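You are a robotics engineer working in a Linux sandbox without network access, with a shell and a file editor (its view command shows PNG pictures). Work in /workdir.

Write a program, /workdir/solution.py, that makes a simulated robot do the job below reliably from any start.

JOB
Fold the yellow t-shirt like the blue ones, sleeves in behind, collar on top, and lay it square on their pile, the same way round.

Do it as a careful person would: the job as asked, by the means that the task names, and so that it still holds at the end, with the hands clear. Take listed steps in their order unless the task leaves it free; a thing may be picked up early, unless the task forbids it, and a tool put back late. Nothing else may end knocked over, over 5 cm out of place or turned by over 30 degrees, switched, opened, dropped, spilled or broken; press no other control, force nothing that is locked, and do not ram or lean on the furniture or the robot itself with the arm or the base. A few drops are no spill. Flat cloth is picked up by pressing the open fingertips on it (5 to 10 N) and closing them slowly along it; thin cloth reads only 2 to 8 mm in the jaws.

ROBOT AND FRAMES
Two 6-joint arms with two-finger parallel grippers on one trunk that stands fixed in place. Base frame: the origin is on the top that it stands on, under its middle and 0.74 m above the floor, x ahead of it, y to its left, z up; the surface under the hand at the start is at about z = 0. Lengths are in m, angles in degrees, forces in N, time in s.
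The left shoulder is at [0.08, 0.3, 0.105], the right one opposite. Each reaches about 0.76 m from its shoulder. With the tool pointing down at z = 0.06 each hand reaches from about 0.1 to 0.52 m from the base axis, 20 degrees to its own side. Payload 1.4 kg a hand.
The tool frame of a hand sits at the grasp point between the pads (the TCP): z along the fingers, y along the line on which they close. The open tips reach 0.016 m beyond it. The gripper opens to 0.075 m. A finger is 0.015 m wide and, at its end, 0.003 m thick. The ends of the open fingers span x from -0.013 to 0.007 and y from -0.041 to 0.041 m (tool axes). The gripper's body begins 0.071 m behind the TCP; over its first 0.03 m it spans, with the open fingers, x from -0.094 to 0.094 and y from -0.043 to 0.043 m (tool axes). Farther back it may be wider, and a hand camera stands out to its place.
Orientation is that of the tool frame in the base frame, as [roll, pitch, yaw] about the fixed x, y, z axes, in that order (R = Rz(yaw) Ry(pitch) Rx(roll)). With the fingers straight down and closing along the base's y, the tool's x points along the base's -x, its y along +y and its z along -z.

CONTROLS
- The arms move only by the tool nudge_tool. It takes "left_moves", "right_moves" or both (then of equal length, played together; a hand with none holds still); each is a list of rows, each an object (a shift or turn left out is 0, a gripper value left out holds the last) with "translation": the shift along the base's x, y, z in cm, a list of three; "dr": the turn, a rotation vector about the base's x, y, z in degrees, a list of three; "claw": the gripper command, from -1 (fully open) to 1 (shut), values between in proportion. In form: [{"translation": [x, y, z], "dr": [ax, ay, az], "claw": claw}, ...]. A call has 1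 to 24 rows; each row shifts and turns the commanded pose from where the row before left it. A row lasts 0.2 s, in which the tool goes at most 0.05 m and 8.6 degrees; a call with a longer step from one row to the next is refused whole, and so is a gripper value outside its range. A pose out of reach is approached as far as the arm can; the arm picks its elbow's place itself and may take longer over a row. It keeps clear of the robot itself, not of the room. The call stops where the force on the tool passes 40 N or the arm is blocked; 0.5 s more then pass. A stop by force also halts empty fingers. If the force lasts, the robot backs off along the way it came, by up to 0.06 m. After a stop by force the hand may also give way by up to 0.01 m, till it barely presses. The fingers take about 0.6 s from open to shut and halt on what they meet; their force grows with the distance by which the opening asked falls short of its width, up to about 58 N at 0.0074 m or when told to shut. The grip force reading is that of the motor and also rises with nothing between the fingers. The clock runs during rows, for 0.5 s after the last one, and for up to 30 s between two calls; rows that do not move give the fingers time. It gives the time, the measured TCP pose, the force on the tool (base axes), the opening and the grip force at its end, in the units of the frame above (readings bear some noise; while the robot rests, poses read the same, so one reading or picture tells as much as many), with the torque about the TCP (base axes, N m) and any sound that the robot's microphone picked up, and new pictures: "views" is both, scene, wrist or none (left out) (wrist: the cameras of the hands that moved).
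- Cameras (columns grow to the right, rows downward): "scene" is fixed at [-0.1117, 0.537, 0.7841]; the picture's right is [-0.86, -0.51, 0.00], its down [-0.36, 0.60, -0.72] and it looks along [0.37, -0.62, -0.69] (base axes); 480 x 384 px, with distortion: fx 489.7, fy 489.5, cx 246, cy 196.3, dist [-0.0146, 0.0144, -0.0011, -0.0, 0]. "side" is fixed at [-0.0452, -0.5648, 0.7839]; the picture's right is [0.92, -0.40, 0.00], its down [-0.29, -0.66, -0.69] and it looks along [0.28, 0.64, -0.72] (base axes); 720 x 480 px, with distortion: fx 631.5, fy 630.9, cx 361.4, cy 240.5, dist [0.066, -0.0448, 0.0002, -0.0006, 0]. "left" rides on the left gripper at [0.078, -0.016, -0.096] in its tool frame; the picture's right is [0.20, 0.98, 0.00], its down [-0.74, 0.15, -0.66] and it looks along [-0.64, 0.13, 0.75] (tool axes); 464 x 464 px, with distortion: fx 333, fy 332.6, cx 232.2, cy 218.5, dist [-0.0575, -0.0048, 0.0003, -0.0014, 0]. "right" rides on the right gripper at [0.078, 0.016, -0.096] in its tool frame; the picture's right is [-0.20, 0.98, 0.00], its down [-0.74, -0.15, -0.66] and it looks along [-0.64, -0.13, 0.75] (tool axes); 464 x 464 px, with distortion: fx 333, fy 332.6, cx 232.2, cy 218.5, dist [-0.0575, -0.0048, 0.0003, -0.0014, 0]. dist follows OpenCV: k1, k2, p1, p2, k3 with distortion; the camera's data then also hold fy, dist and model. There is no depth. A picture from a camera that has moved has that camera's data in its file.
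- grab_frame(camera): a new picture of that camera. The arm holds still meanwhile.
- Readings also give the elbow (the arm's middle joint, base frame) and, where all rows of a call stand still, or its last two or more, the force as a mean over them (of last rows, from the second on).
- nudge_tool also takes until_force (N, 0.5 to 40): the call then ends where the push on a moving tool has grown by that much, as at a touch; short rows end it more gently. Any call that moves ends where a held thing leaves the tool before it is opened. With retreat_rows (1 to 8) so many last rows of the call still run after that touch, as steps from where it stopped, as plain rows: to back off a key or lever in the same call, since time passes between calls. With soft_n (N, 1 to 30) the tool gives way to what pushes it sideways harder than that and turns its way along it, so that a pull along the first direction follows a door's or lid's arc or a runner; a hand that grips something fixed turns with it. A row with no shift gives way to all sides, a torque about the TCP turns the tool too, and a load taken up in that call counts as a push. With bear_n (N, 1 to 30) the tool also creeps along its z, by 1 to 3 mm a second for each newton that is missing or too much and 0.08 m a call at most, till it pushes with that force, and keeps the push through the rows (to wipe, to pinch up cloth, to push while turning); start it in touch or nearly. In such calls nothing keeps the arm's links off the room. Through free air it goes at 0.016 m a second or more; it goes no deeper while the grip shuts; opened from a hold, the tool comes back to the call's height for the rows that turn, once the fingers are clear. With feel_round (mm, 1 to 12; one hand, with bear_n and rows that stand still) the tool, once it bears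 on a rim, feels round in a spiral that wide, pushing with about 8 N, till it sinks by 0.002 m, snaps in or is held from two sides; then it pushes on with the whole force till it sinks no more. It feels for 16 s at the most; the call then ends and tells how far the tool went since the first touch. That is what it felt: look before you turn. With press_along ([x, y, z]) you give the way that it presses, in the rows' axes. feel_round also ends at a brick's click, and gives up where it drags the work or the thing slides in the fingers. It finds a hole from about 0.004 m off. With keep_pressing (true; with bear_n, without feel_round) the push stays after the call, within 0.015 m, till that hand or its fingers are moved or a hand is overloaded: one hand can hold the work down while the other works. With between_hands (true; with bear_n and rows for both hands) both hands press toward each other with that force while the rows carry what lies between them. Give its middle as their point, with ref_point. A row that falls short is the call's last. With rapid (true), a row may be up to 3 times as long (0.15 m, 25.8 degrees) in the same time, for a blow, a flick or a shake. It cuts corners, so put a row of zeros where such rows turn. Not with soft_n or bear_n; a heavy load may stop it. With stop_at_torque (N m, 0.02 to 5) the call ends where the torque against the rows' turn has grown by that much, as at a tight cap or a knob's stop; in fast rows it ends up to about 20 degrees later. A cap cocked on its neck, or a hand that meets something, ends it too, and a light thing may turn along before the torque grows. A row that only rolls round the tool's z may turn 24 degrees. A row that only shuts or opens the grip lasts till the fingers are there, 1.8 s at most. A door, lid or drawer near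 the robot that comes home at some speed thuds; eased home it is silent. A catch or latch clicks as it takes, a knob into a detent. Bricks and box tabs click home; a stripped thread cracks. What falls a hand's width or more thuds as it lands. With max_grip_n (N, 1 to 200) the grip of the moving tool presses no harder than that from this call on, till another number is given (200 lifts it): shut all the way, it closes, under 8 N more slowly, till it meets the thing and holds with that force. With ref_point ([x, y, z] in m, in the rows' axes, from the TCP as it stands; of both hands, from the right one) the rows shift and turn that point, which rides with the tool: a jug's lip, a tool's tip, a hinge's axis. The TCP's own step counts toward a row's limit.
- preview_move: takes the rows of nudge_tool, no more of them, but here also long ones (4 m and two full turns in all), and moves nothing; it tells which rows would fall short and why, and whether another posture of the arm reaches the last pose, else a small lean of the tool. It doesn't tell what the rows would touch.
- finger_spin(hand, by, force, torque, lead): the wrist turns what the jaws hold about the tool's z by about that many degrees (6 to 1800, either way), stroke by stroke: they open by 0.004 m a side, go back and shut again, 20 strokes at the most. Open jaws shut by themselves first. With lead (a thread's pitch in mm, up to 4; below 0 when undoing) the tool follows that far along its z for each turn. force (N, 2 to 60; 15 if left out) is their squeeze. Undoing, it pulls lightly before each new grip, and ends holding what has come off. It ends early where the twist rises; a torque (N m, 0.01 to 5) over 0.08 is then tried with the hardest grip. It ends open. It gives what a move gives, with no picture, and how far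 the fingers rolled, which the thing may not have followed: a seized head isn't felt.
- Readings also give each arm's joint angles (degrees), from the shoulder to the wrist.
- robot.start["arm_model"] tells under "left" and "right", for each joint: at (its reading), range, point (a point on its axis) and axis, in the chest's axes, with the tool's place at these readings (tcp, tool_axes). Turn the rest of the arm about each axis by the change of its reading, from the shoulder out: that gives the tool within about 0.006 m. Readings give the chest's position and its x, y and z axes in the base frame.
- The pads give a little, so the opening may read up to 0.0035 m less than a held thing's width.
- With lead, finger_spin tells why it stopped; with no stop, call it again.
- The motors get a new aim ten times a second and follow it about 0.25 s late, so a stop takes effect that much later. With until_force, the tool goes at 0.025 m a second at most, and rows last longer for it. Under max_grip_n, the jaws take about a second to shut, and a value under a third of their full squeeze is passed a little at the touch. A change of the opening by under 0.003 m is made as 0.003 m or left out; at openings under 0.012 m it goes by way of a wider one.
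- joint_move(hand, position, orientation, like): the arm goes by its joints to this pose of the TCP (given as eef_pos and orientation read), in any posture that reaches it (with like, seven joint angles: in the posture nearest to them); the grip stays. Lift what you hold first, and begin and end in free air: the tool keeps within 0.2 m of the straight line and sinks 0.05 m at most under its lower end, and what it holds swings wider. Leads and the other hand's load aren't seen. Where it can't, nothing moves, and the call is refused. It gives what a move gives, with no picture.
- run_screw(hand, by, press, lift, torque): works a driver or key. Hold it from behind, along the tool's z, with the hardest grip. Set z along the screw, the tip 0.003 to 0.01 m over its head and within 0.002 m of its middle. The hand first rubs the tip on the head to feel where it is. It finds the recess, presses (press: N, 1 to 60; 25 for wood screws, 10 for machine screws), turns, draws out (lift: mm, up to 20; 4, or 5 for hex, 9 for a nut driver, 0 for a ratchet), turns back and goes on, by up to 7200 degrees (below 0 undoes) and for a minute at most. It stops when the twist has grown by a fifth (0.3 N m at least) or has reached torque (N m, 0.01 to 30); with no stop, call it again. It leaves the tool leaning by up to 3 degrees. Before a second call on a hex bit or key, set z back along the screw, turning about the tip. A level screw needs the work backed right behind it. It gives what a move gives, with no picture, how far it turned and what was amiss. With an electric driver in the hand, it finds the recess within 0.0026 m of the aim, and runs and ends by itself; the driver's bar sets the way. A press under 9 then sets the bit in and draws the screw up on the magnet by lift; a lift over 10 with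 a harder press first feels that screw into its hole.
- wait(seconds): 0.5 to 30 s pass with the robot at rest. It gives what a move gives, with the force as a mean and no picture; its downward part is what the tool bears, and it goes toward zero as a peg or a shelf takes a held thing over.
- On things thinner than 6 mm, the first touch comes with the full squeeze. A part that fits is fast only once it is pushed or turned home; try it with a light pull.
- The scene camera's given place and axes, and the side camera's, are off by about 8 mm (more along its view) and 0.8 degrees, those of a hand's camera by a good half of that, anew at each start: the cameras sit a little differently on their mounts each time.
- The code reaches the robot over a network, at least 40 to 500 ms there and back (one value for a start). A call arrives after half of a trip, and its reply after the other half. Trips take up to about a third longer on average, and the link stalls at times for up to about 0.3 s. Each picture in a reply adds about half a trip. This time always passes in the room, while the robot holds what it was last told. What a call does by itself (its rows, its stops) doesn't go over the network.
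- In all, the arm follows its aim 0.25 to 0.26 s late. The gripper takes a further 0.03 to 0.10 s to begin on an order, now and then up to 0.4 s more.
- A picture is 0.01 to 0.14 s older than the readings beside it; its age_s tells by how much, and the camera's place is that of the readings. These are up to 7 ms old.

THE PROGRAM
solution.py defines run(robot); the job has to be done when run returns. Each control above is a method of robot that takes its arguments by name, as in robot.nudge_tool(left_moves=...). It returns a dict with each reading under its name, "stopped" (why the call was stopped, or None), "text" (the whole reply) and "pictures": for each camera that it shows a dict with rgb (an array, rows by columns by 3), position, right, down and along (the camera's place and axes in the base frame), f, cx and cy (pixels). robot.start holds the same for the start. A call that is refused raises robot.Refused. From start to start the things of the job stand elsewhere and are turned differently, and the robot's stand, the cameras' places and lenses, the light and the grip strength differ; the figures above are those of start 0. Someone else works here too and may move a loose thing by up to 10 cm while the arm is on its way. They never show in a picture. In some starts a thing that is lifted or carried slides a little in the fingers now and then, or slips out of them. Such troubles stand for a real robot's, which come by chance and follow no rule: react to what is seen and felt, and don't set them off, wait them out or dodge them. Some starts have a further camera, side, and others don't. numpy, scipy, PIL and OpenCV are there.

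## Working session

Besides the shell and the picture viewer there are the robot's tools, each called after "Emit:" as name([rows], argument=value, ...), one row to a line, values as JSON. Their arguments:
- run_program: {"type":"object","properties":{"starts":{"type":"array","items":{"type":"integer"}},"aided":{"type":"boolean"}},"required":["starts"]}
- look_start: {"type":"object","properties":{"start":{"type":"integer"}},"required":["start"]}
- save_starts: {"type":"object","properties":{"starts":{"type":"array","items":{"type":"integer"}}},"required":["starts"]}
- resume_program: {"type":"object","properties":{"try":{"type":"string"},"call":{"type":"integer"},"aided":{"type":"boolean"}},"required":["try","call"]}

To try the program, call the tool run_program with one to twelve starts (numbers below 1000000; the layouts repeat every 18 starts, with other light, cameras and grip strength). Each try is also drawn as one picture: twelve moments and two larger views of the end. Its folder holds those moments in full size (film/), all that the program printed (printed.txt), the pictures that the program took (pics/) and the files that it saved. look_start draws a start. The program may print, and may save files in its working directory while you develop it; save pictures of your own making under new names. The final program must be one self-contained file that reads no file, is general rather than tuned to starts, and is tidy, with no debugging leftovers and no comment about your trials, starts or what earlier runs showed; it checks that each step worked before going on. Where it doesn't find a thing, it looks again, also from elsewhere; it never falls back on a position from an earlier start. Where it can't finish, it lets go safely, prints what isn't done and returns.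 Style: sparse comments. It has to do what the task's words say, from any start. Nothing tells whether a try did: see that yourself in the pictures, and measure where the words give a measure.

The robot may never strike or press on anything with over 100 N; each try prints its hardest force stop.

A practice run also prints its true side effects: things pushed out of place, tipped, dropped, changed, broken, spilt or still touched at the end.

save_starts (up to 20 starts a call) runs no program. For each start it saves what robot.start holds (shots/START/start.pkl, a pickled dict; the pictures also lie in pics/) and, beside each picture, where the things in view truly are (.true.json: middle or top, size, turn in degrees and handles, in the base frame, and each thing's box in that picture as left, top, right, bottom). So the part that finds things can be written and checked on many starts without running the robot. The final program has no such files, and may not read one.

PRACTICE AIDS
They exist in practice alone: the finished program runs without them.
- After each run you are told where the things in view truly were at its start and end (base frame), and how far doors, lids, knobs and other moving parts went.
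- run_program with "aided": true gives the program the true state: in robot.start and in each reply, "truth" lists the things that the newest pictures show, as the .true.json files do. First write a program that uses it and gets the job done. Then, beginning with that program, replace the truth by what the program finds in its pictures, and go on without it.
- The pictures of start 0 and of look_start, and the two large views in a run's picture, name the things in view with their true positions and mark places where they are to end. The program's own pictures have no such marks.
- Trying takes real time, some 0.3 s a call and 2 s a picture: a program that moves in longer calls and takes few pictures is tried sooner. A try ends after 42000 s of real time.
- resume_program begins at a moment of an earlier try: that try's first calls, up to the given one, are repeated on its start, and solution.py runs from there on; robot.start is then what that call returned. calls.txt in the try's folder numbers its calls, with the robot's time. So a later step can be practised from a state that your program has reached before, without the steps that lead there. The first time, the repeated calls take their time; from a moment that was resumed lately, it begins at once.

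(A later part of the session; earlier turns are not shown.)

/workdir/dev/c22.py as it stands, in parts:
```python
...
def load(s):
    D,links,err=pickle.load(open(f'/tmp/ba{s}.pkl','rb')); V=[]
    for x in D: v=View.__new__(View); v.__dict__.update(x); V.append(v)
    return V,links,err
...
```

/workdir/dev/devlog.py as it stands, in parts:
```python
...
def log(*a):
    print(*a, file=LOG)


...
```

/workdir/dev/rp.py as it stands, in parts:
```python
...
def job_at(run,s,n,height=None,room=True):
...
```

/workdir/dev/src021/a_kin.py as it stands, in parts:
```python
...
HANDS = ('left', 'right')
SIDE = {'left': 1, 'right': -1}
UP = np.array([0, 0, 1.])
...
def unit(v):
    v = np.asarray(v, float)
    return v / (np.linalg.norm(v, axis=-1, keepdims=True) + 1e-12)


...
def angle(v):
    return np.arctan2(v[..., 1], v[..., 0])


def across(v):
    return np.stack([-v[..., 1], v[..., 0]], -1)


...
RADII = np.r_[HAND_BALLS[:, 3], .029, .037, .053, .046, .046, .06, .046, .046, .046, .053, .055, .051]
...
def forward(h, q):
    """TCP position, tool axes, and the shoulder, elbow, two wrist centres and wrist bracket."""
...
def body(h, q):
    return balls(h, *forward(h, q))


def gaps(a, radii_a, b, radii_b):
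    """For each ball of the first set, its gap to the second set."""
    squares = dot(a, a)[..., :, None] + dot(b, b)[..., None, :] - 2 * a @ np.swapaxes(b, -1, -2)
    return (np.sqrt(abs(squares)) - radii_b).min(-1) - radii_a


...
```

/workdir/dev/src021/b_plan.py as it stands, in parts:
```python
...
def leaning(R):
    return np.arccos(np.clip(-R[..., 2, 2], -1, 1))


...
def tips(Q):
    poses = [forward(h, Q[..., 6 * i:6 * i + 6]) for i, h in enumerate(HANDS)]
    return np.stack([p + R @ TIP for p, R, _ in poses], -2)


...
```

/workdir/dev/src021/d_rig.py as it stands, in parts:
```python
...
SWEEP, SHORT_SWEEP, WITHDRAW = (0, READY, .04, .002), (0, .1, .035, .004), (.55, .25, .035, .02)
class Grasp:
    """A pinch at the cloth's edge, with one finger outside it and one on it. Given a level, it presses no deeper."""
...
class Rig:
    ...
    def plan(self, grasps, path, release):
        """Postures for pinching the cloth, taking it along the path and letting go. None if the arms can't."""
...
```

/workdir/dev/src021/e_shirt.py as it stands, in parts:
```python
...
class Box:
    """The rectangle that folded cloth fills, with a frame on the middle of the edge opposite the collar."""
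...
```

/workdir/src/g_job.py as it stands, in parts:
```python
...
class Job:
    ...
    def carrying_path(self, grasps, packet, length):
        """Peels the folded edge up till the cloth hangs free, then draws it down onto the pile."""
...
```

View /workdir/v/b.png

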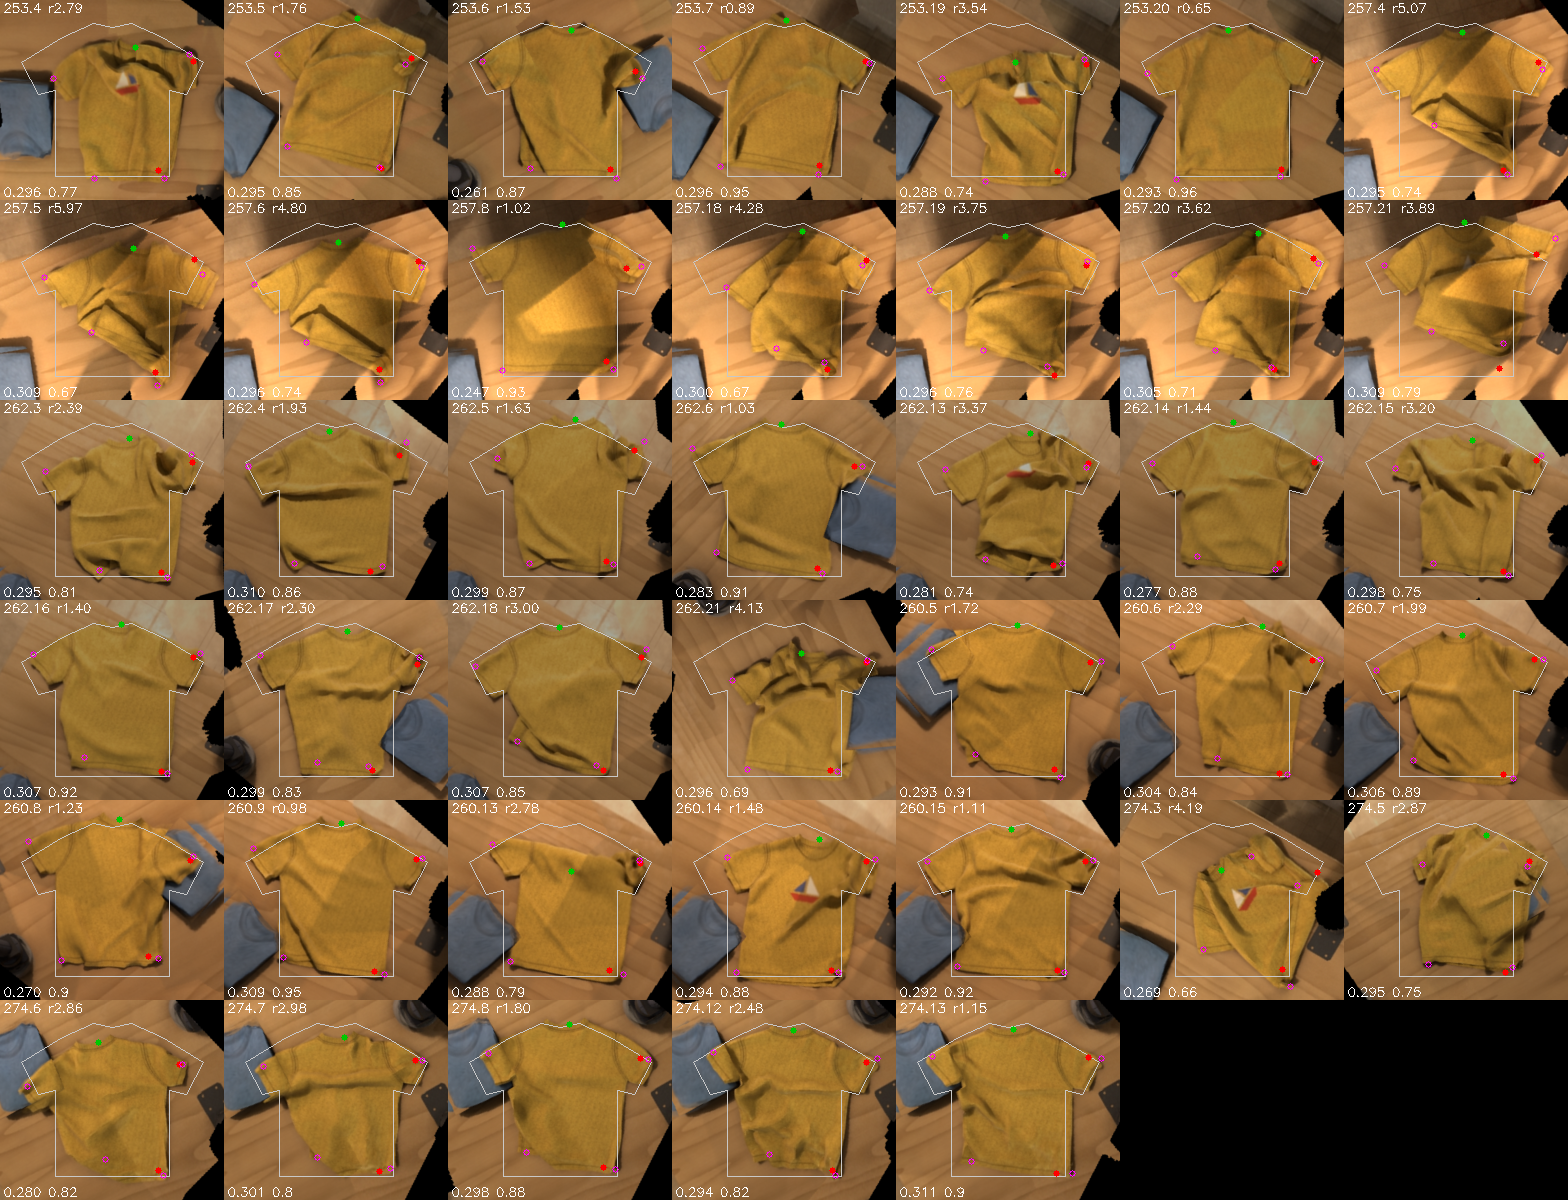

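View /workdir/v/a.png

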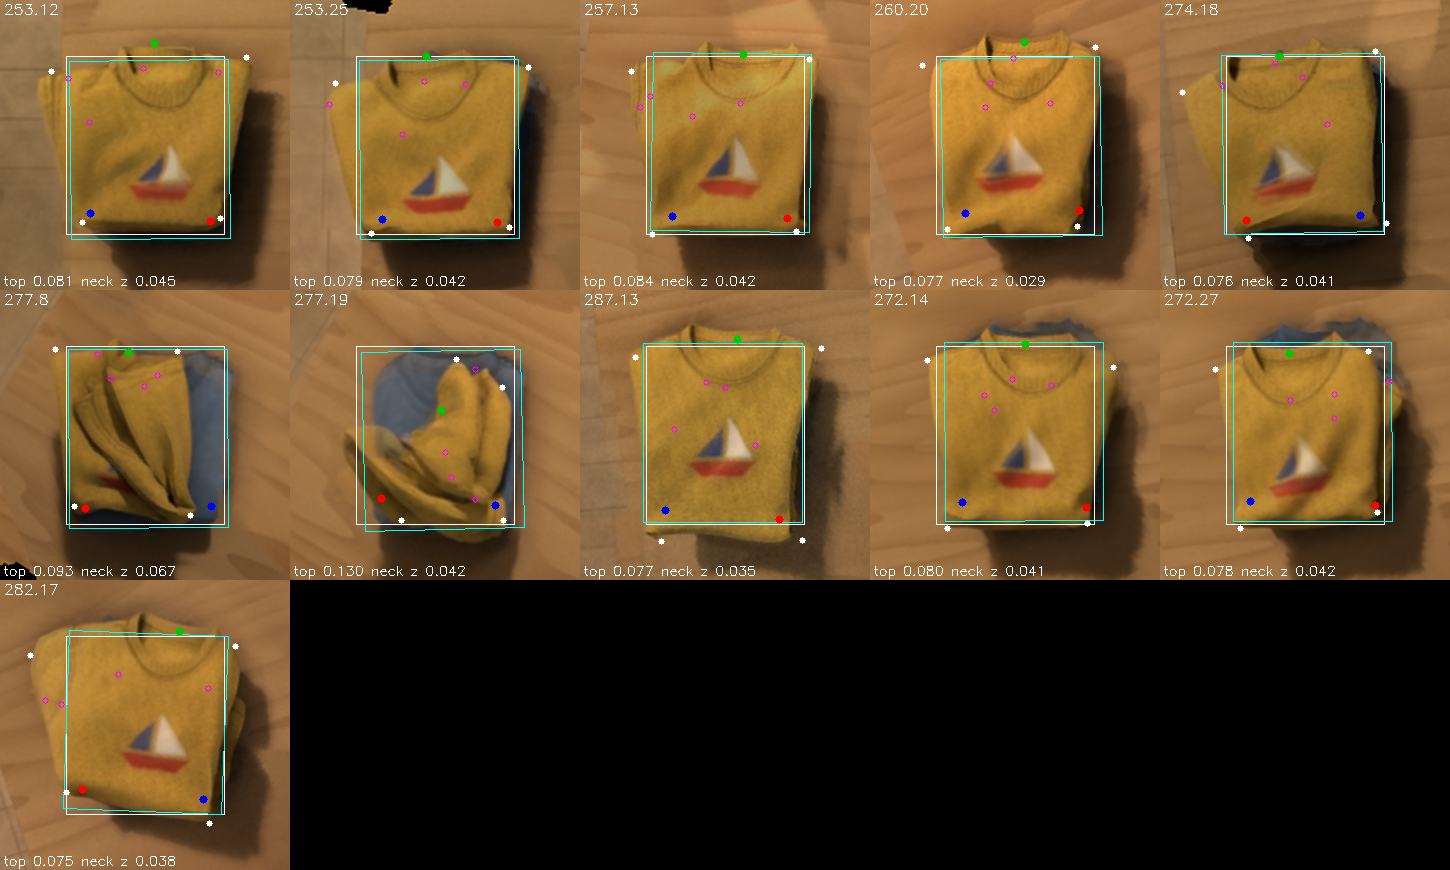

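```bash
cd /workdir && awk '/^NOTE 6 /,/^NOTE 8 /' runs/021_start277/log.txt | cut -c1-210; ls runs/021_start277/pics | wc -l; sed -n 1,200p runs/021_start277/calls.txt | sed -n 38,56p | cut -c1-120
python3 - <<'EOF'
import re,glob
from collections import defaultdict
D=defaultdict(list)
for f in glob.glob('/workdir/runs/021_start*/log.txt'):
    for b in open(f).read().split('NOTE ')[1:]:
        k='carry' if '\nCARRY' in b else 'half' if '\nHALF\n' in b else 'tow' if '\nTOW\n' in b else 'fold' if 'FOLD SIDE' in b else 'side' if 'SIDE LAY' in b else None
        o=[re.findall(r'op (\S+) ',l) for l in b.split('\n') if ' n=' in l]
        o=[tuple(map(float,x)) for x in o if len(x)==2 and float(x[0])<.02 and float(x[1])<.02]
        if k and o: D[k].append(' '.join('%.0f/%.0f'%(1e4*a,1e4*b) for a,b in (o[0],o[-1])))
for k in D: print(k,' | '.join(D[k][:14]))
EOF
```

```text
NOTE 6 views 4 hidden 0 cpu 88 (0.53, 0.031)
BOX [0.161 0.367] filled 1.00 jut 0.011 crooked 0.011 wrinkles 58 rough 0.48
HALVING 0.00 cost 50
plan {'left': (array([ 0.125, -0.029]), 116.0), 'right': (array([0.238, 0.026]), 116.0)} cost 256 faults [0.01 0.02 0.03 0.02 0.6  0.36 0.05] at 0 OK
plan {'left': (array([ 0.324, -0.153]), 116.0), 'right': (array([ 0.215, -0.218]), 116.0)} cost 66 faults [0.03 0.13 0.04 0.04 0.52 0.31 0.48] at 17 OK
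  3277 + 61s t=319.6 n=22 l [ 0.335 -0.148  0.056] F[-9  7  0] op 0.0447 0 r [ 0.198 -0.21   0.053] F[-1  0  3] op 0.0451 0 
  3338 +101s t=323.5 n=13 l [ 0.325 -0.148  0.035] F[ 0  0 -1] op 0.0045 10 r [ 0.199 -0.202  0.039] F[ 0 -1 -3] op 0.0041 18 
  3439 +223s t=329.8 n=24 l [0.195 0.133 0.053] F[ 0 -1  1] op 0.0045 10 r [0.05  0.101 0.062] F[0 1 0] op 0.0039 19 
  3662 + 71s t=331.3 n=1 l [0.189 0.142 0.043] F[1 0 1] op 0.0045 10 r [0.044 0.109 0.05 ] F[ 1 -2  2] op 0.0039 18 
  3732 +127s t=334.5 n=9 l [0.172 0.181 0.131] F[-1  0 -3] op 0.0342 0 r [0.025 0.137 0.128] F[ 2 -1 -2] op 0.0339 0 
HALF
  3860 + 23s t=340.5 n=18 l [0.174 0.063 0.377] F[ 0  0 -3] op 0.0750 0 r [ 0.127 -0.053  0.394] F[ 0 -1 -2] op 0.0748 0 
  3884 + 12s t=344.0 n=7 l [0.093 0.095 0.414] F[0 0 2] op 0.0750 0 r [ 0.014 -0.102  0.432] F[1 0 0] op 0.0748 0 
PILE score 0.60  moved [0. 0.] turn 0
NOTE 7 views 4 hidden 0 cpu 104 (0.28, 0.039)
PACKET [ 0.294 -0.159] [0.173 0.184] turn 172 filled 0.99 jut 0.010 crooked 0.014 wrinkles 25 rough 0.69 print [-0.009  0.042]
  3897 + 18s t=350.0 n=16 l [0.243 0.114 0.378] F[ 0 -1 -2] op 0.0750 0 r [ 0.391 -0.148  0.392] F[-2  1 -3] op 0.0748 0 
  3916 + 11s t=353.4 n=7 l [0.332 0.127 0.35 ] F[-1 -1 -2] op 0.0750 0 r [ 0.307 -0.116  0.397] F[ 0 -1 -1] op 0.0748 0 
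PILE score 0.68  moved [-0.002 -0.   ] turn 0
CARRY
plan {'left': (array([ 0.121, -0.034]), 114.0), 'right': (array([0.247, 0.024]), 114.0)} cost 231 faults [0.01 0.02 0.05 0.02 0.52 0.36 0.22] at 0 OK
  3932 + 27s t=363.8 n=20 l [ 0.107 -0.039  0.046] F[0 3 0] op 0.0454 0 r [0.241 0.031 0.057] F[1 0 1] op 0.0449 0 
  3959 +135s t=367.8 n=12 l [ 0.111 -0.029  0.035] F[ 0 -3  0] op 0.0064 24 r [0.239 0.035 0.036] F[ 0 -1 -1] op 0.0062 23 
  4094 +237s t=374.1 n=24 l [0.169 0.105 0.248] F[-1  0 -2] op 0.0062 23 r [0.3   0.055 0.253] F[-3  0 -2] op 0.0050 53 
  4331 +222s t=380.4 n=24 l [0.596 0.009 0.241] F[-11   2  -4] op 0.0048 53 r [ 0.501 -0.065  0.264] F[7 2 2] op 0.0048 53 
  4553 +242s t=385.2 n=17 l [0.5   0.192 0.073] F[ 4 -4  3] op 0.0048 53 r [0.396 0.129 0.102] F[ 2 -1  2] op 0.0048 52 
  4795 +106s t=388.4 n=9 l [0.493 0.238 0.177] F[-1  1 -2] op 0.0281 0 r [0.352 0.15  0.178] F[ 0 -4 -3] op 0.0279 0 
  4902 + 19s t=394.1 n=20 l [0.359 0.184 0.36 ] F[2 0 0] op 0.0748 0 r [ 0.378 -0.103  0.373] F[1 0 2] op 0.0746 0 
  4922 + 12s t=397.5 n=7 l [0.374 0.089 0.336] F[ 0  1 -3] op 0.0748 0 r [ 0.324 -0.148  0.414] F[2 0 3] op 0.0746 0 
PILE score 0.21  moved [0.002 0.003] turn -2
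NOTE 8 views 4 hidden 0 cpu 113 (0.22, 0.093)
748
38 227.3 s nudge_tool
39 236.1 s nudge_tool
40 240.2 s nudge_tool
41 244.6 s nudge_tool
42 247.9 s nudge_tool
43 254.5 s nudge_tool
44 256.1 s nudge_tool
45 259.6 s nudge_tool
46 279.8 s nudge_tool
47 283.8 s nudge_tool
48 288.3 s nudge_tool
49 291.5 s nudge_tool
50 297.4 s nudge_tool
51 300.8 s nudge_tool
52 319.6 s nudge_tool
53 323.5 s nudge_tool
54 329.8 s nudge_tool
55 331.3 s nudge_tool
56 334.5 s nudge_tool
side 14/23 12/23 | 18/28 18/28 | 23/32 23/32 | 23/23 23/21 | 25/30 25/30 | 30/23 25/23 | 30/23 30/21 | 28/23 25/23 | 23/25 23/25 | 26/32 26/30 | 24/24 24/24 | 32/28 30/26 | 0/28 0/28 | 32/22 28/22
fold 28/28 28/28 | 30/28 30/28 | 28/26 28/26 | 28/22 28/22 | 26/22 24/22 | 36/22 34/22 | 27/24 27/22 | 20/22 20/20 | 29/23 29/25 | 29/29 29/29 | 26/29 26/29 | 26/19 26/19 | 30/24 29/23 | 20/30 19/30
tow 35/23 35/23 | 32/28 32/28 | 28/22 28/22 | 19/42 19/42 | 29/38 29/37 | 29/27 29/27 | 29/25 29/25 | 38/27 38/25 | 40/32 40/32 | 42/33 42/33
half 28/35 25/35 | 32/36 32/34 | 22/28 22/26 | 34/31 34/31 | 32/42 32/42 | 46/34 43/34 | 45/41 45/39 | 29/34 29/34 | 32/29 32/29 | 53/29 36/29 | 37/35 37/35
carry 35/62 30/60 | 48/60 32/58 | 36/64 28/60 | 27/83 24/82 | 80/64 51/58 | 64/83 52/80 | 64/62 48/48 | 63/64 50/62 | 42/50 40/44 | 61/63 59/61 | 64/44 62/42
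```

```bash
cd /workdir && ls runs/021_start277/pics | grep png | sed -n 100,150p | tr '\n' ' '; sed -n 57,70p runs/021_start277/calls.txt; cat dev/mont.py
```

```text
048_right.png 048_scene.png 049_left.png 049_right.png 049_scene.png 050_left.png 050_right.png 050_scene.png 052_left.png 052_right.png 053_left.png 053_right.png 054_left.png 054_right.png 054_scene.png 055_left.png 055_right.png 055_scene.png 056_left.png 056_right.png 056_scene.png 057_left.png 057_right.png 057_scene.png 058_left.png 058_right.png 059_left.png 059_right.png 060_left.png 060_right.png 060_scene.png 061_left.png 061_right.png 061_scene.png 062_left.png 062_right.png 062_scene.png 063_left.png 063_right.png 063_scene.png 064_left.png 064_right.png 064_scene.png 065_left.png 065_right.png 066_left.png 066_right.png 067_left.png 067_right.png 068_left.png 068_right.png 57 340.5 s nudge_tool
58 344.0 s nudge_tool
59 350.0 s nudge_tool
60 353.4 s nudge_tool
61 363.8 s nudge_tool
62 367.8 s nudge_tool
63 374.1 s nudge_tool
64 380.4 s nudge_tool
65 385.2 s nudge_tool
66 388.4 s nudge_tool
67 394.1 s nudge_tool
68 397.5 s nudge_tool
69 401.4 s nudge_tool
70 405.0 s nudge_tool
import sys, cv2, numpy as np
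def mont(files, out, cols=3, h=464):
    ims=[]
    for f in files:
        im=cv2.imread(f) if isinstance(f,str) else f
        im=cv2.resize(im,(round(im.shape[1]*h/im.shape[0]),h),interpolation=cv2.INTER_CUBIC if h>im.shape[0] else cv2.INTER_AREA)
        if isinstance(f,str): cv2.putText(im,f.split('/')[-1][:-4],(4,14),0,.45,(255,255,255),1)
        ims.append(im)
    rows=[np.hstack(ims[i:i+cols]) for i in range(0,len(ims),cols)]
    W=max(r.shape[1] for r in rows)
    cv2.imwrite(out,np.vstack([np.pad(r,((0,0),(0,W-r.shape[1]),(0,0))) for r in rows]))
if __name__=='__main__':
    mont(sys.argv[4:],sys.argv[1],int(sys.argv[2]),int(sys.argv[3]))
```

```bash
cd /workdir && p=runs/021_start277/pics; python3 dev/mont.py v/a.png 4 330 $p/061_scene.png $p/062_scene.png $p/063_scene.png $p/064_scene.png $p/062_left.png $p/062_right.png $p/063_left.png $p/063_right.png
```

```text
(no output)
```

View /workdir/v/a.png

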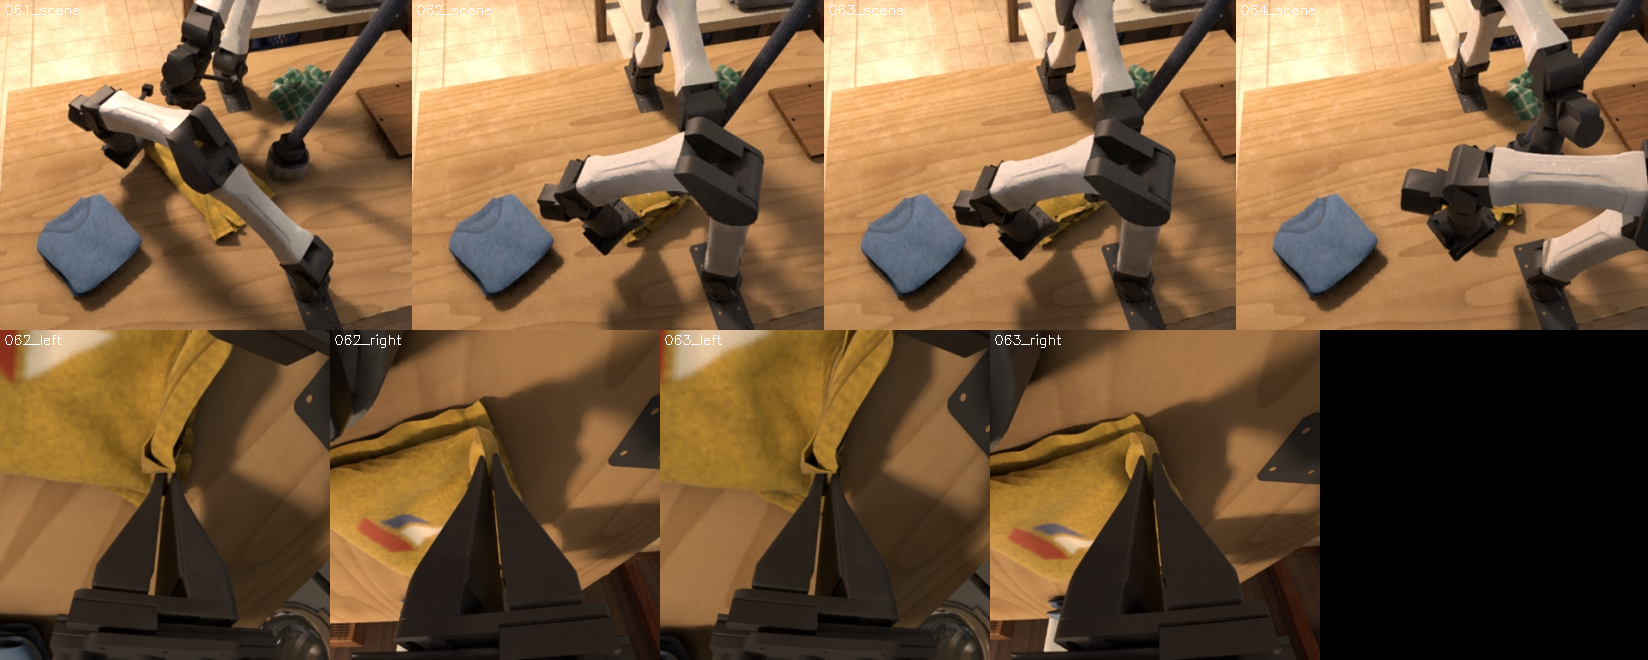

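```bash
cd /workdir && p=runs/021_start277/pics; ls $p | grep scene.png | sed -n 42,52p | tr '\n' ' '; python3 dev/mont.py v/a.png 5 260 $p/07[0-4]_scene.png $p/07[0-4]_left.png $p/07[0-4]_right.png
```

```text
080_scene.png 081_scene.png 082_scene.png 083_scene.png 084_scene.png 088_scene.png 089_scene.png 090_scene.png 091_scene.png 092_scene.png 096_scene.png 
```

View /workdir/v/a.png

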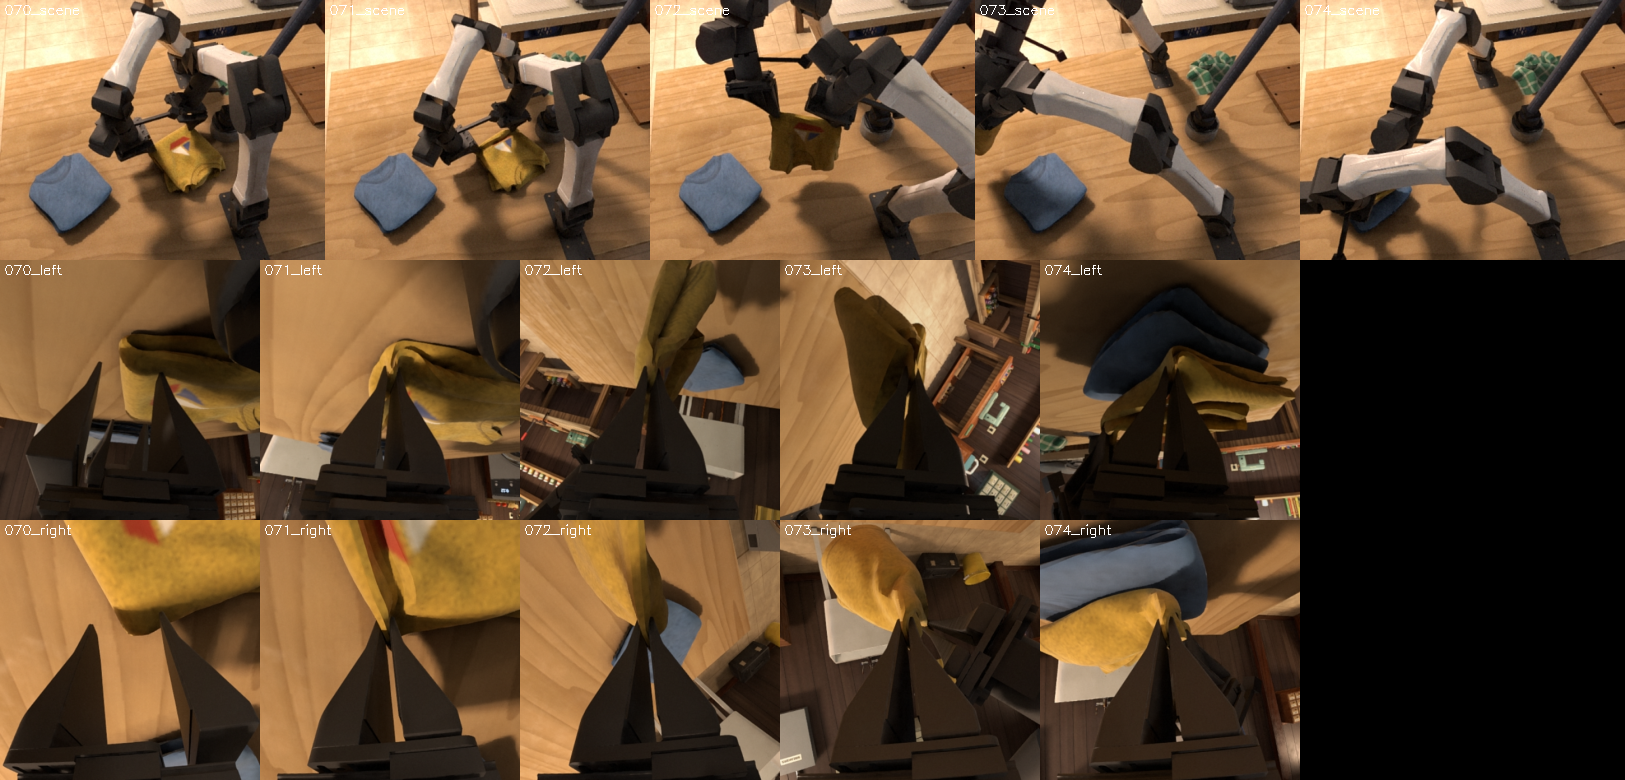

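```bash
cd /workdir && cat > dev/c71.py <<'EOF'
"""hand postures along carries"""
exec(open('/workdir/dev/rp.py').read())
run=sys.argv[1]
for a in sys.argv[2:]:
    s,n=map(int,a.split(':')); job=job_at(run,s,n,.014); rig=job.rig; t=job.d['truth']
    G=pickle.load(open(f'/workdir/runs/{run}_start{s}/step{n+1}.pkl','rb'))['grasps']; box=Box(job.shape,G['left'][1])
    grasps={h:Grasp(*G[h]) for h in HANDS}; Q=rig.plan(grasps,job.carrying_path(grasps,box.frame,box.size[1]),WITHDRAW)
    if Q is None: print(a,'none'); continue
    T=tips(Q); line=unit(T[:,0,:2]-T[:,1,:2]); k=np.arange(4,len(Q)-3,2); f=lambda x:' '.join('%4.0f'%y for y in x[k])
    sheet=np.array([T[:,0]*u+T[:,1]*(1-u)-d*UP for u in np.linspace(-.2,1.2,7) for d in np.linspace(.05,.17,5)]).transpose(1,0,2)
    print(a,'z   ',f(1000*T[:,:,2].mean(1)))
    for i,h in enumerate(HANDS):
        p,R,j=forward(h,Q[:,6*i:6*i+6]); gap=gaps(body(h,Q[:,6*i:6*i+6])[:,4:],RADII[4:],sheet,np.zeros(35)).min(-1)
        y=R[:,:,1]; tw=np.degrees(np.unwrap(2*(angle(y[:,:2])-angle(across(line))))/2); tw-=180*round(tw[0]/180)
        print('  %s lean  '%h[0],f(np.degrees(leaning(R)))); print('    twist ',f(tw)); print('    tilt  ',f(np.degrees(np.arcsin(y[:,2])))); print('    gap   ',f(1000*gap))
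EOF
OMP_NUM_THREADS=1 python3 dev/c71.py 021 277:7 272:13 274:17 257:12
```

```text
277:7 z      25   77  130  184  237  237  237  237  237  237  237  237  188  138   88
  l lean     18   16   14   18   29   29   25   27   36   47   50   49   36   27   24
    twist    -5   -1   -0   -3  -19   -8    4   10   14   10    1    0    9   18   26
    tilt     -5   -7  -10  -18  -29  -19   -1   14   33   47   48   48   36   26   18
    gap     117  118  118  112   92  114  114  114  108   83   74   76   89  105  113
  r lean     16   16   22   31   37   31   31   32   35   39   40   40   33   29   27
    twist    -9   -6   -4    2   -1    1   13   44  118  167  177  177  179  179  178
    tilt      4   12   21   31   37   31   28   30   30   13    5    2    2    4    1
    gap     108  107  107  104  106  101   95   90   91  102  103  103  107  110  111
272:13 z      25   79  136  192  248  248  248  248  248  248  248  248  195  141   88
  l lean     24   22   21   25   37   31   30   34   41   51   54   55   48   42   38
    twist     4    4    7   15   25   14    8    3   -5  -13  -12  -10   -5   -3   -1
    tilt      3    5   11   21   36   26   15    7   -1  -13  -21  -24  -20  -19  -21
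    gap     113  115  116  114   95  112  112  108  103   98   96   95  100  104  106
  r lean     16   17   21   27   37   30   27   25   24   26   27   26   23   23   23
    twist    12   10   12   18   30   12    1   -7  -13  -29  -36  -35  -31  -26  -20
    tilt      2    6   13   18   22    7   -7  -20  -24  -26  -27  -26  -23  -23  -23
    gap     117  118  117  116  111  111  112  115  101   81   78   77   88   94   92
274:17 z      24   78  135  192  249  249  249  249  249  249  249  249  195  140   87
  l lean     26   25   24   25   30   28   32   40   51   65   70   71   62   59   61
    twist    -7   -6   -5   -6  -10   -5   -2    3    6   -0   -8  -10   13   28   39
    tilt     -1   -1   -1    1    7    9   18   33   50   64   68   68   62   58   58
    gap     112  112  113  112  110  111  109  104   97   63   54   55   64   73   76
  r lean     18   17   22   31   45   37   31   28   28   31   33   36   34   33   31
    twist   -12   -9   -7   -8  -15  -11   -7   -4    2    7    3   -2   -0   -1   -1
    tilt     -1   -8  -17  -29  -42  -26  -13   -5   -1   -0    0    0   -0    1    1
    gap     117  118  117  111  102  109  111  112  112  111  110  108  109  109  110
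257:12 z      24   78  135  191  248  248  248  248  248  248  248  248  195  140   87
  l lean     19   19   22   27   33   35   39   43   47   52   53   53   42   35   33
    twist     3    2    0   -3   -5   -1    2    4    5    5    2   -1    5   11   13
    tilt      1   -1   -5  -14  -22  -19  -18  -20  -22  -22  -22  -23  -24  -26  -29
    gap     116  116  115  114  110  108  106  102   98   95   94   95  101  105  106
  r lean     18   20   22   26   39   35   31   28   27   27   27   27   21   19   16
    twist     4    3    2    5   17   12   13   14   13   12   11   10   15   16   13
    tilt      2    6   11   24   37   31   25   20   17   16   16   17   18   18   15
    gap     105  103  101  101  102  108  112  114  115  115  115  115  114  111  113
```

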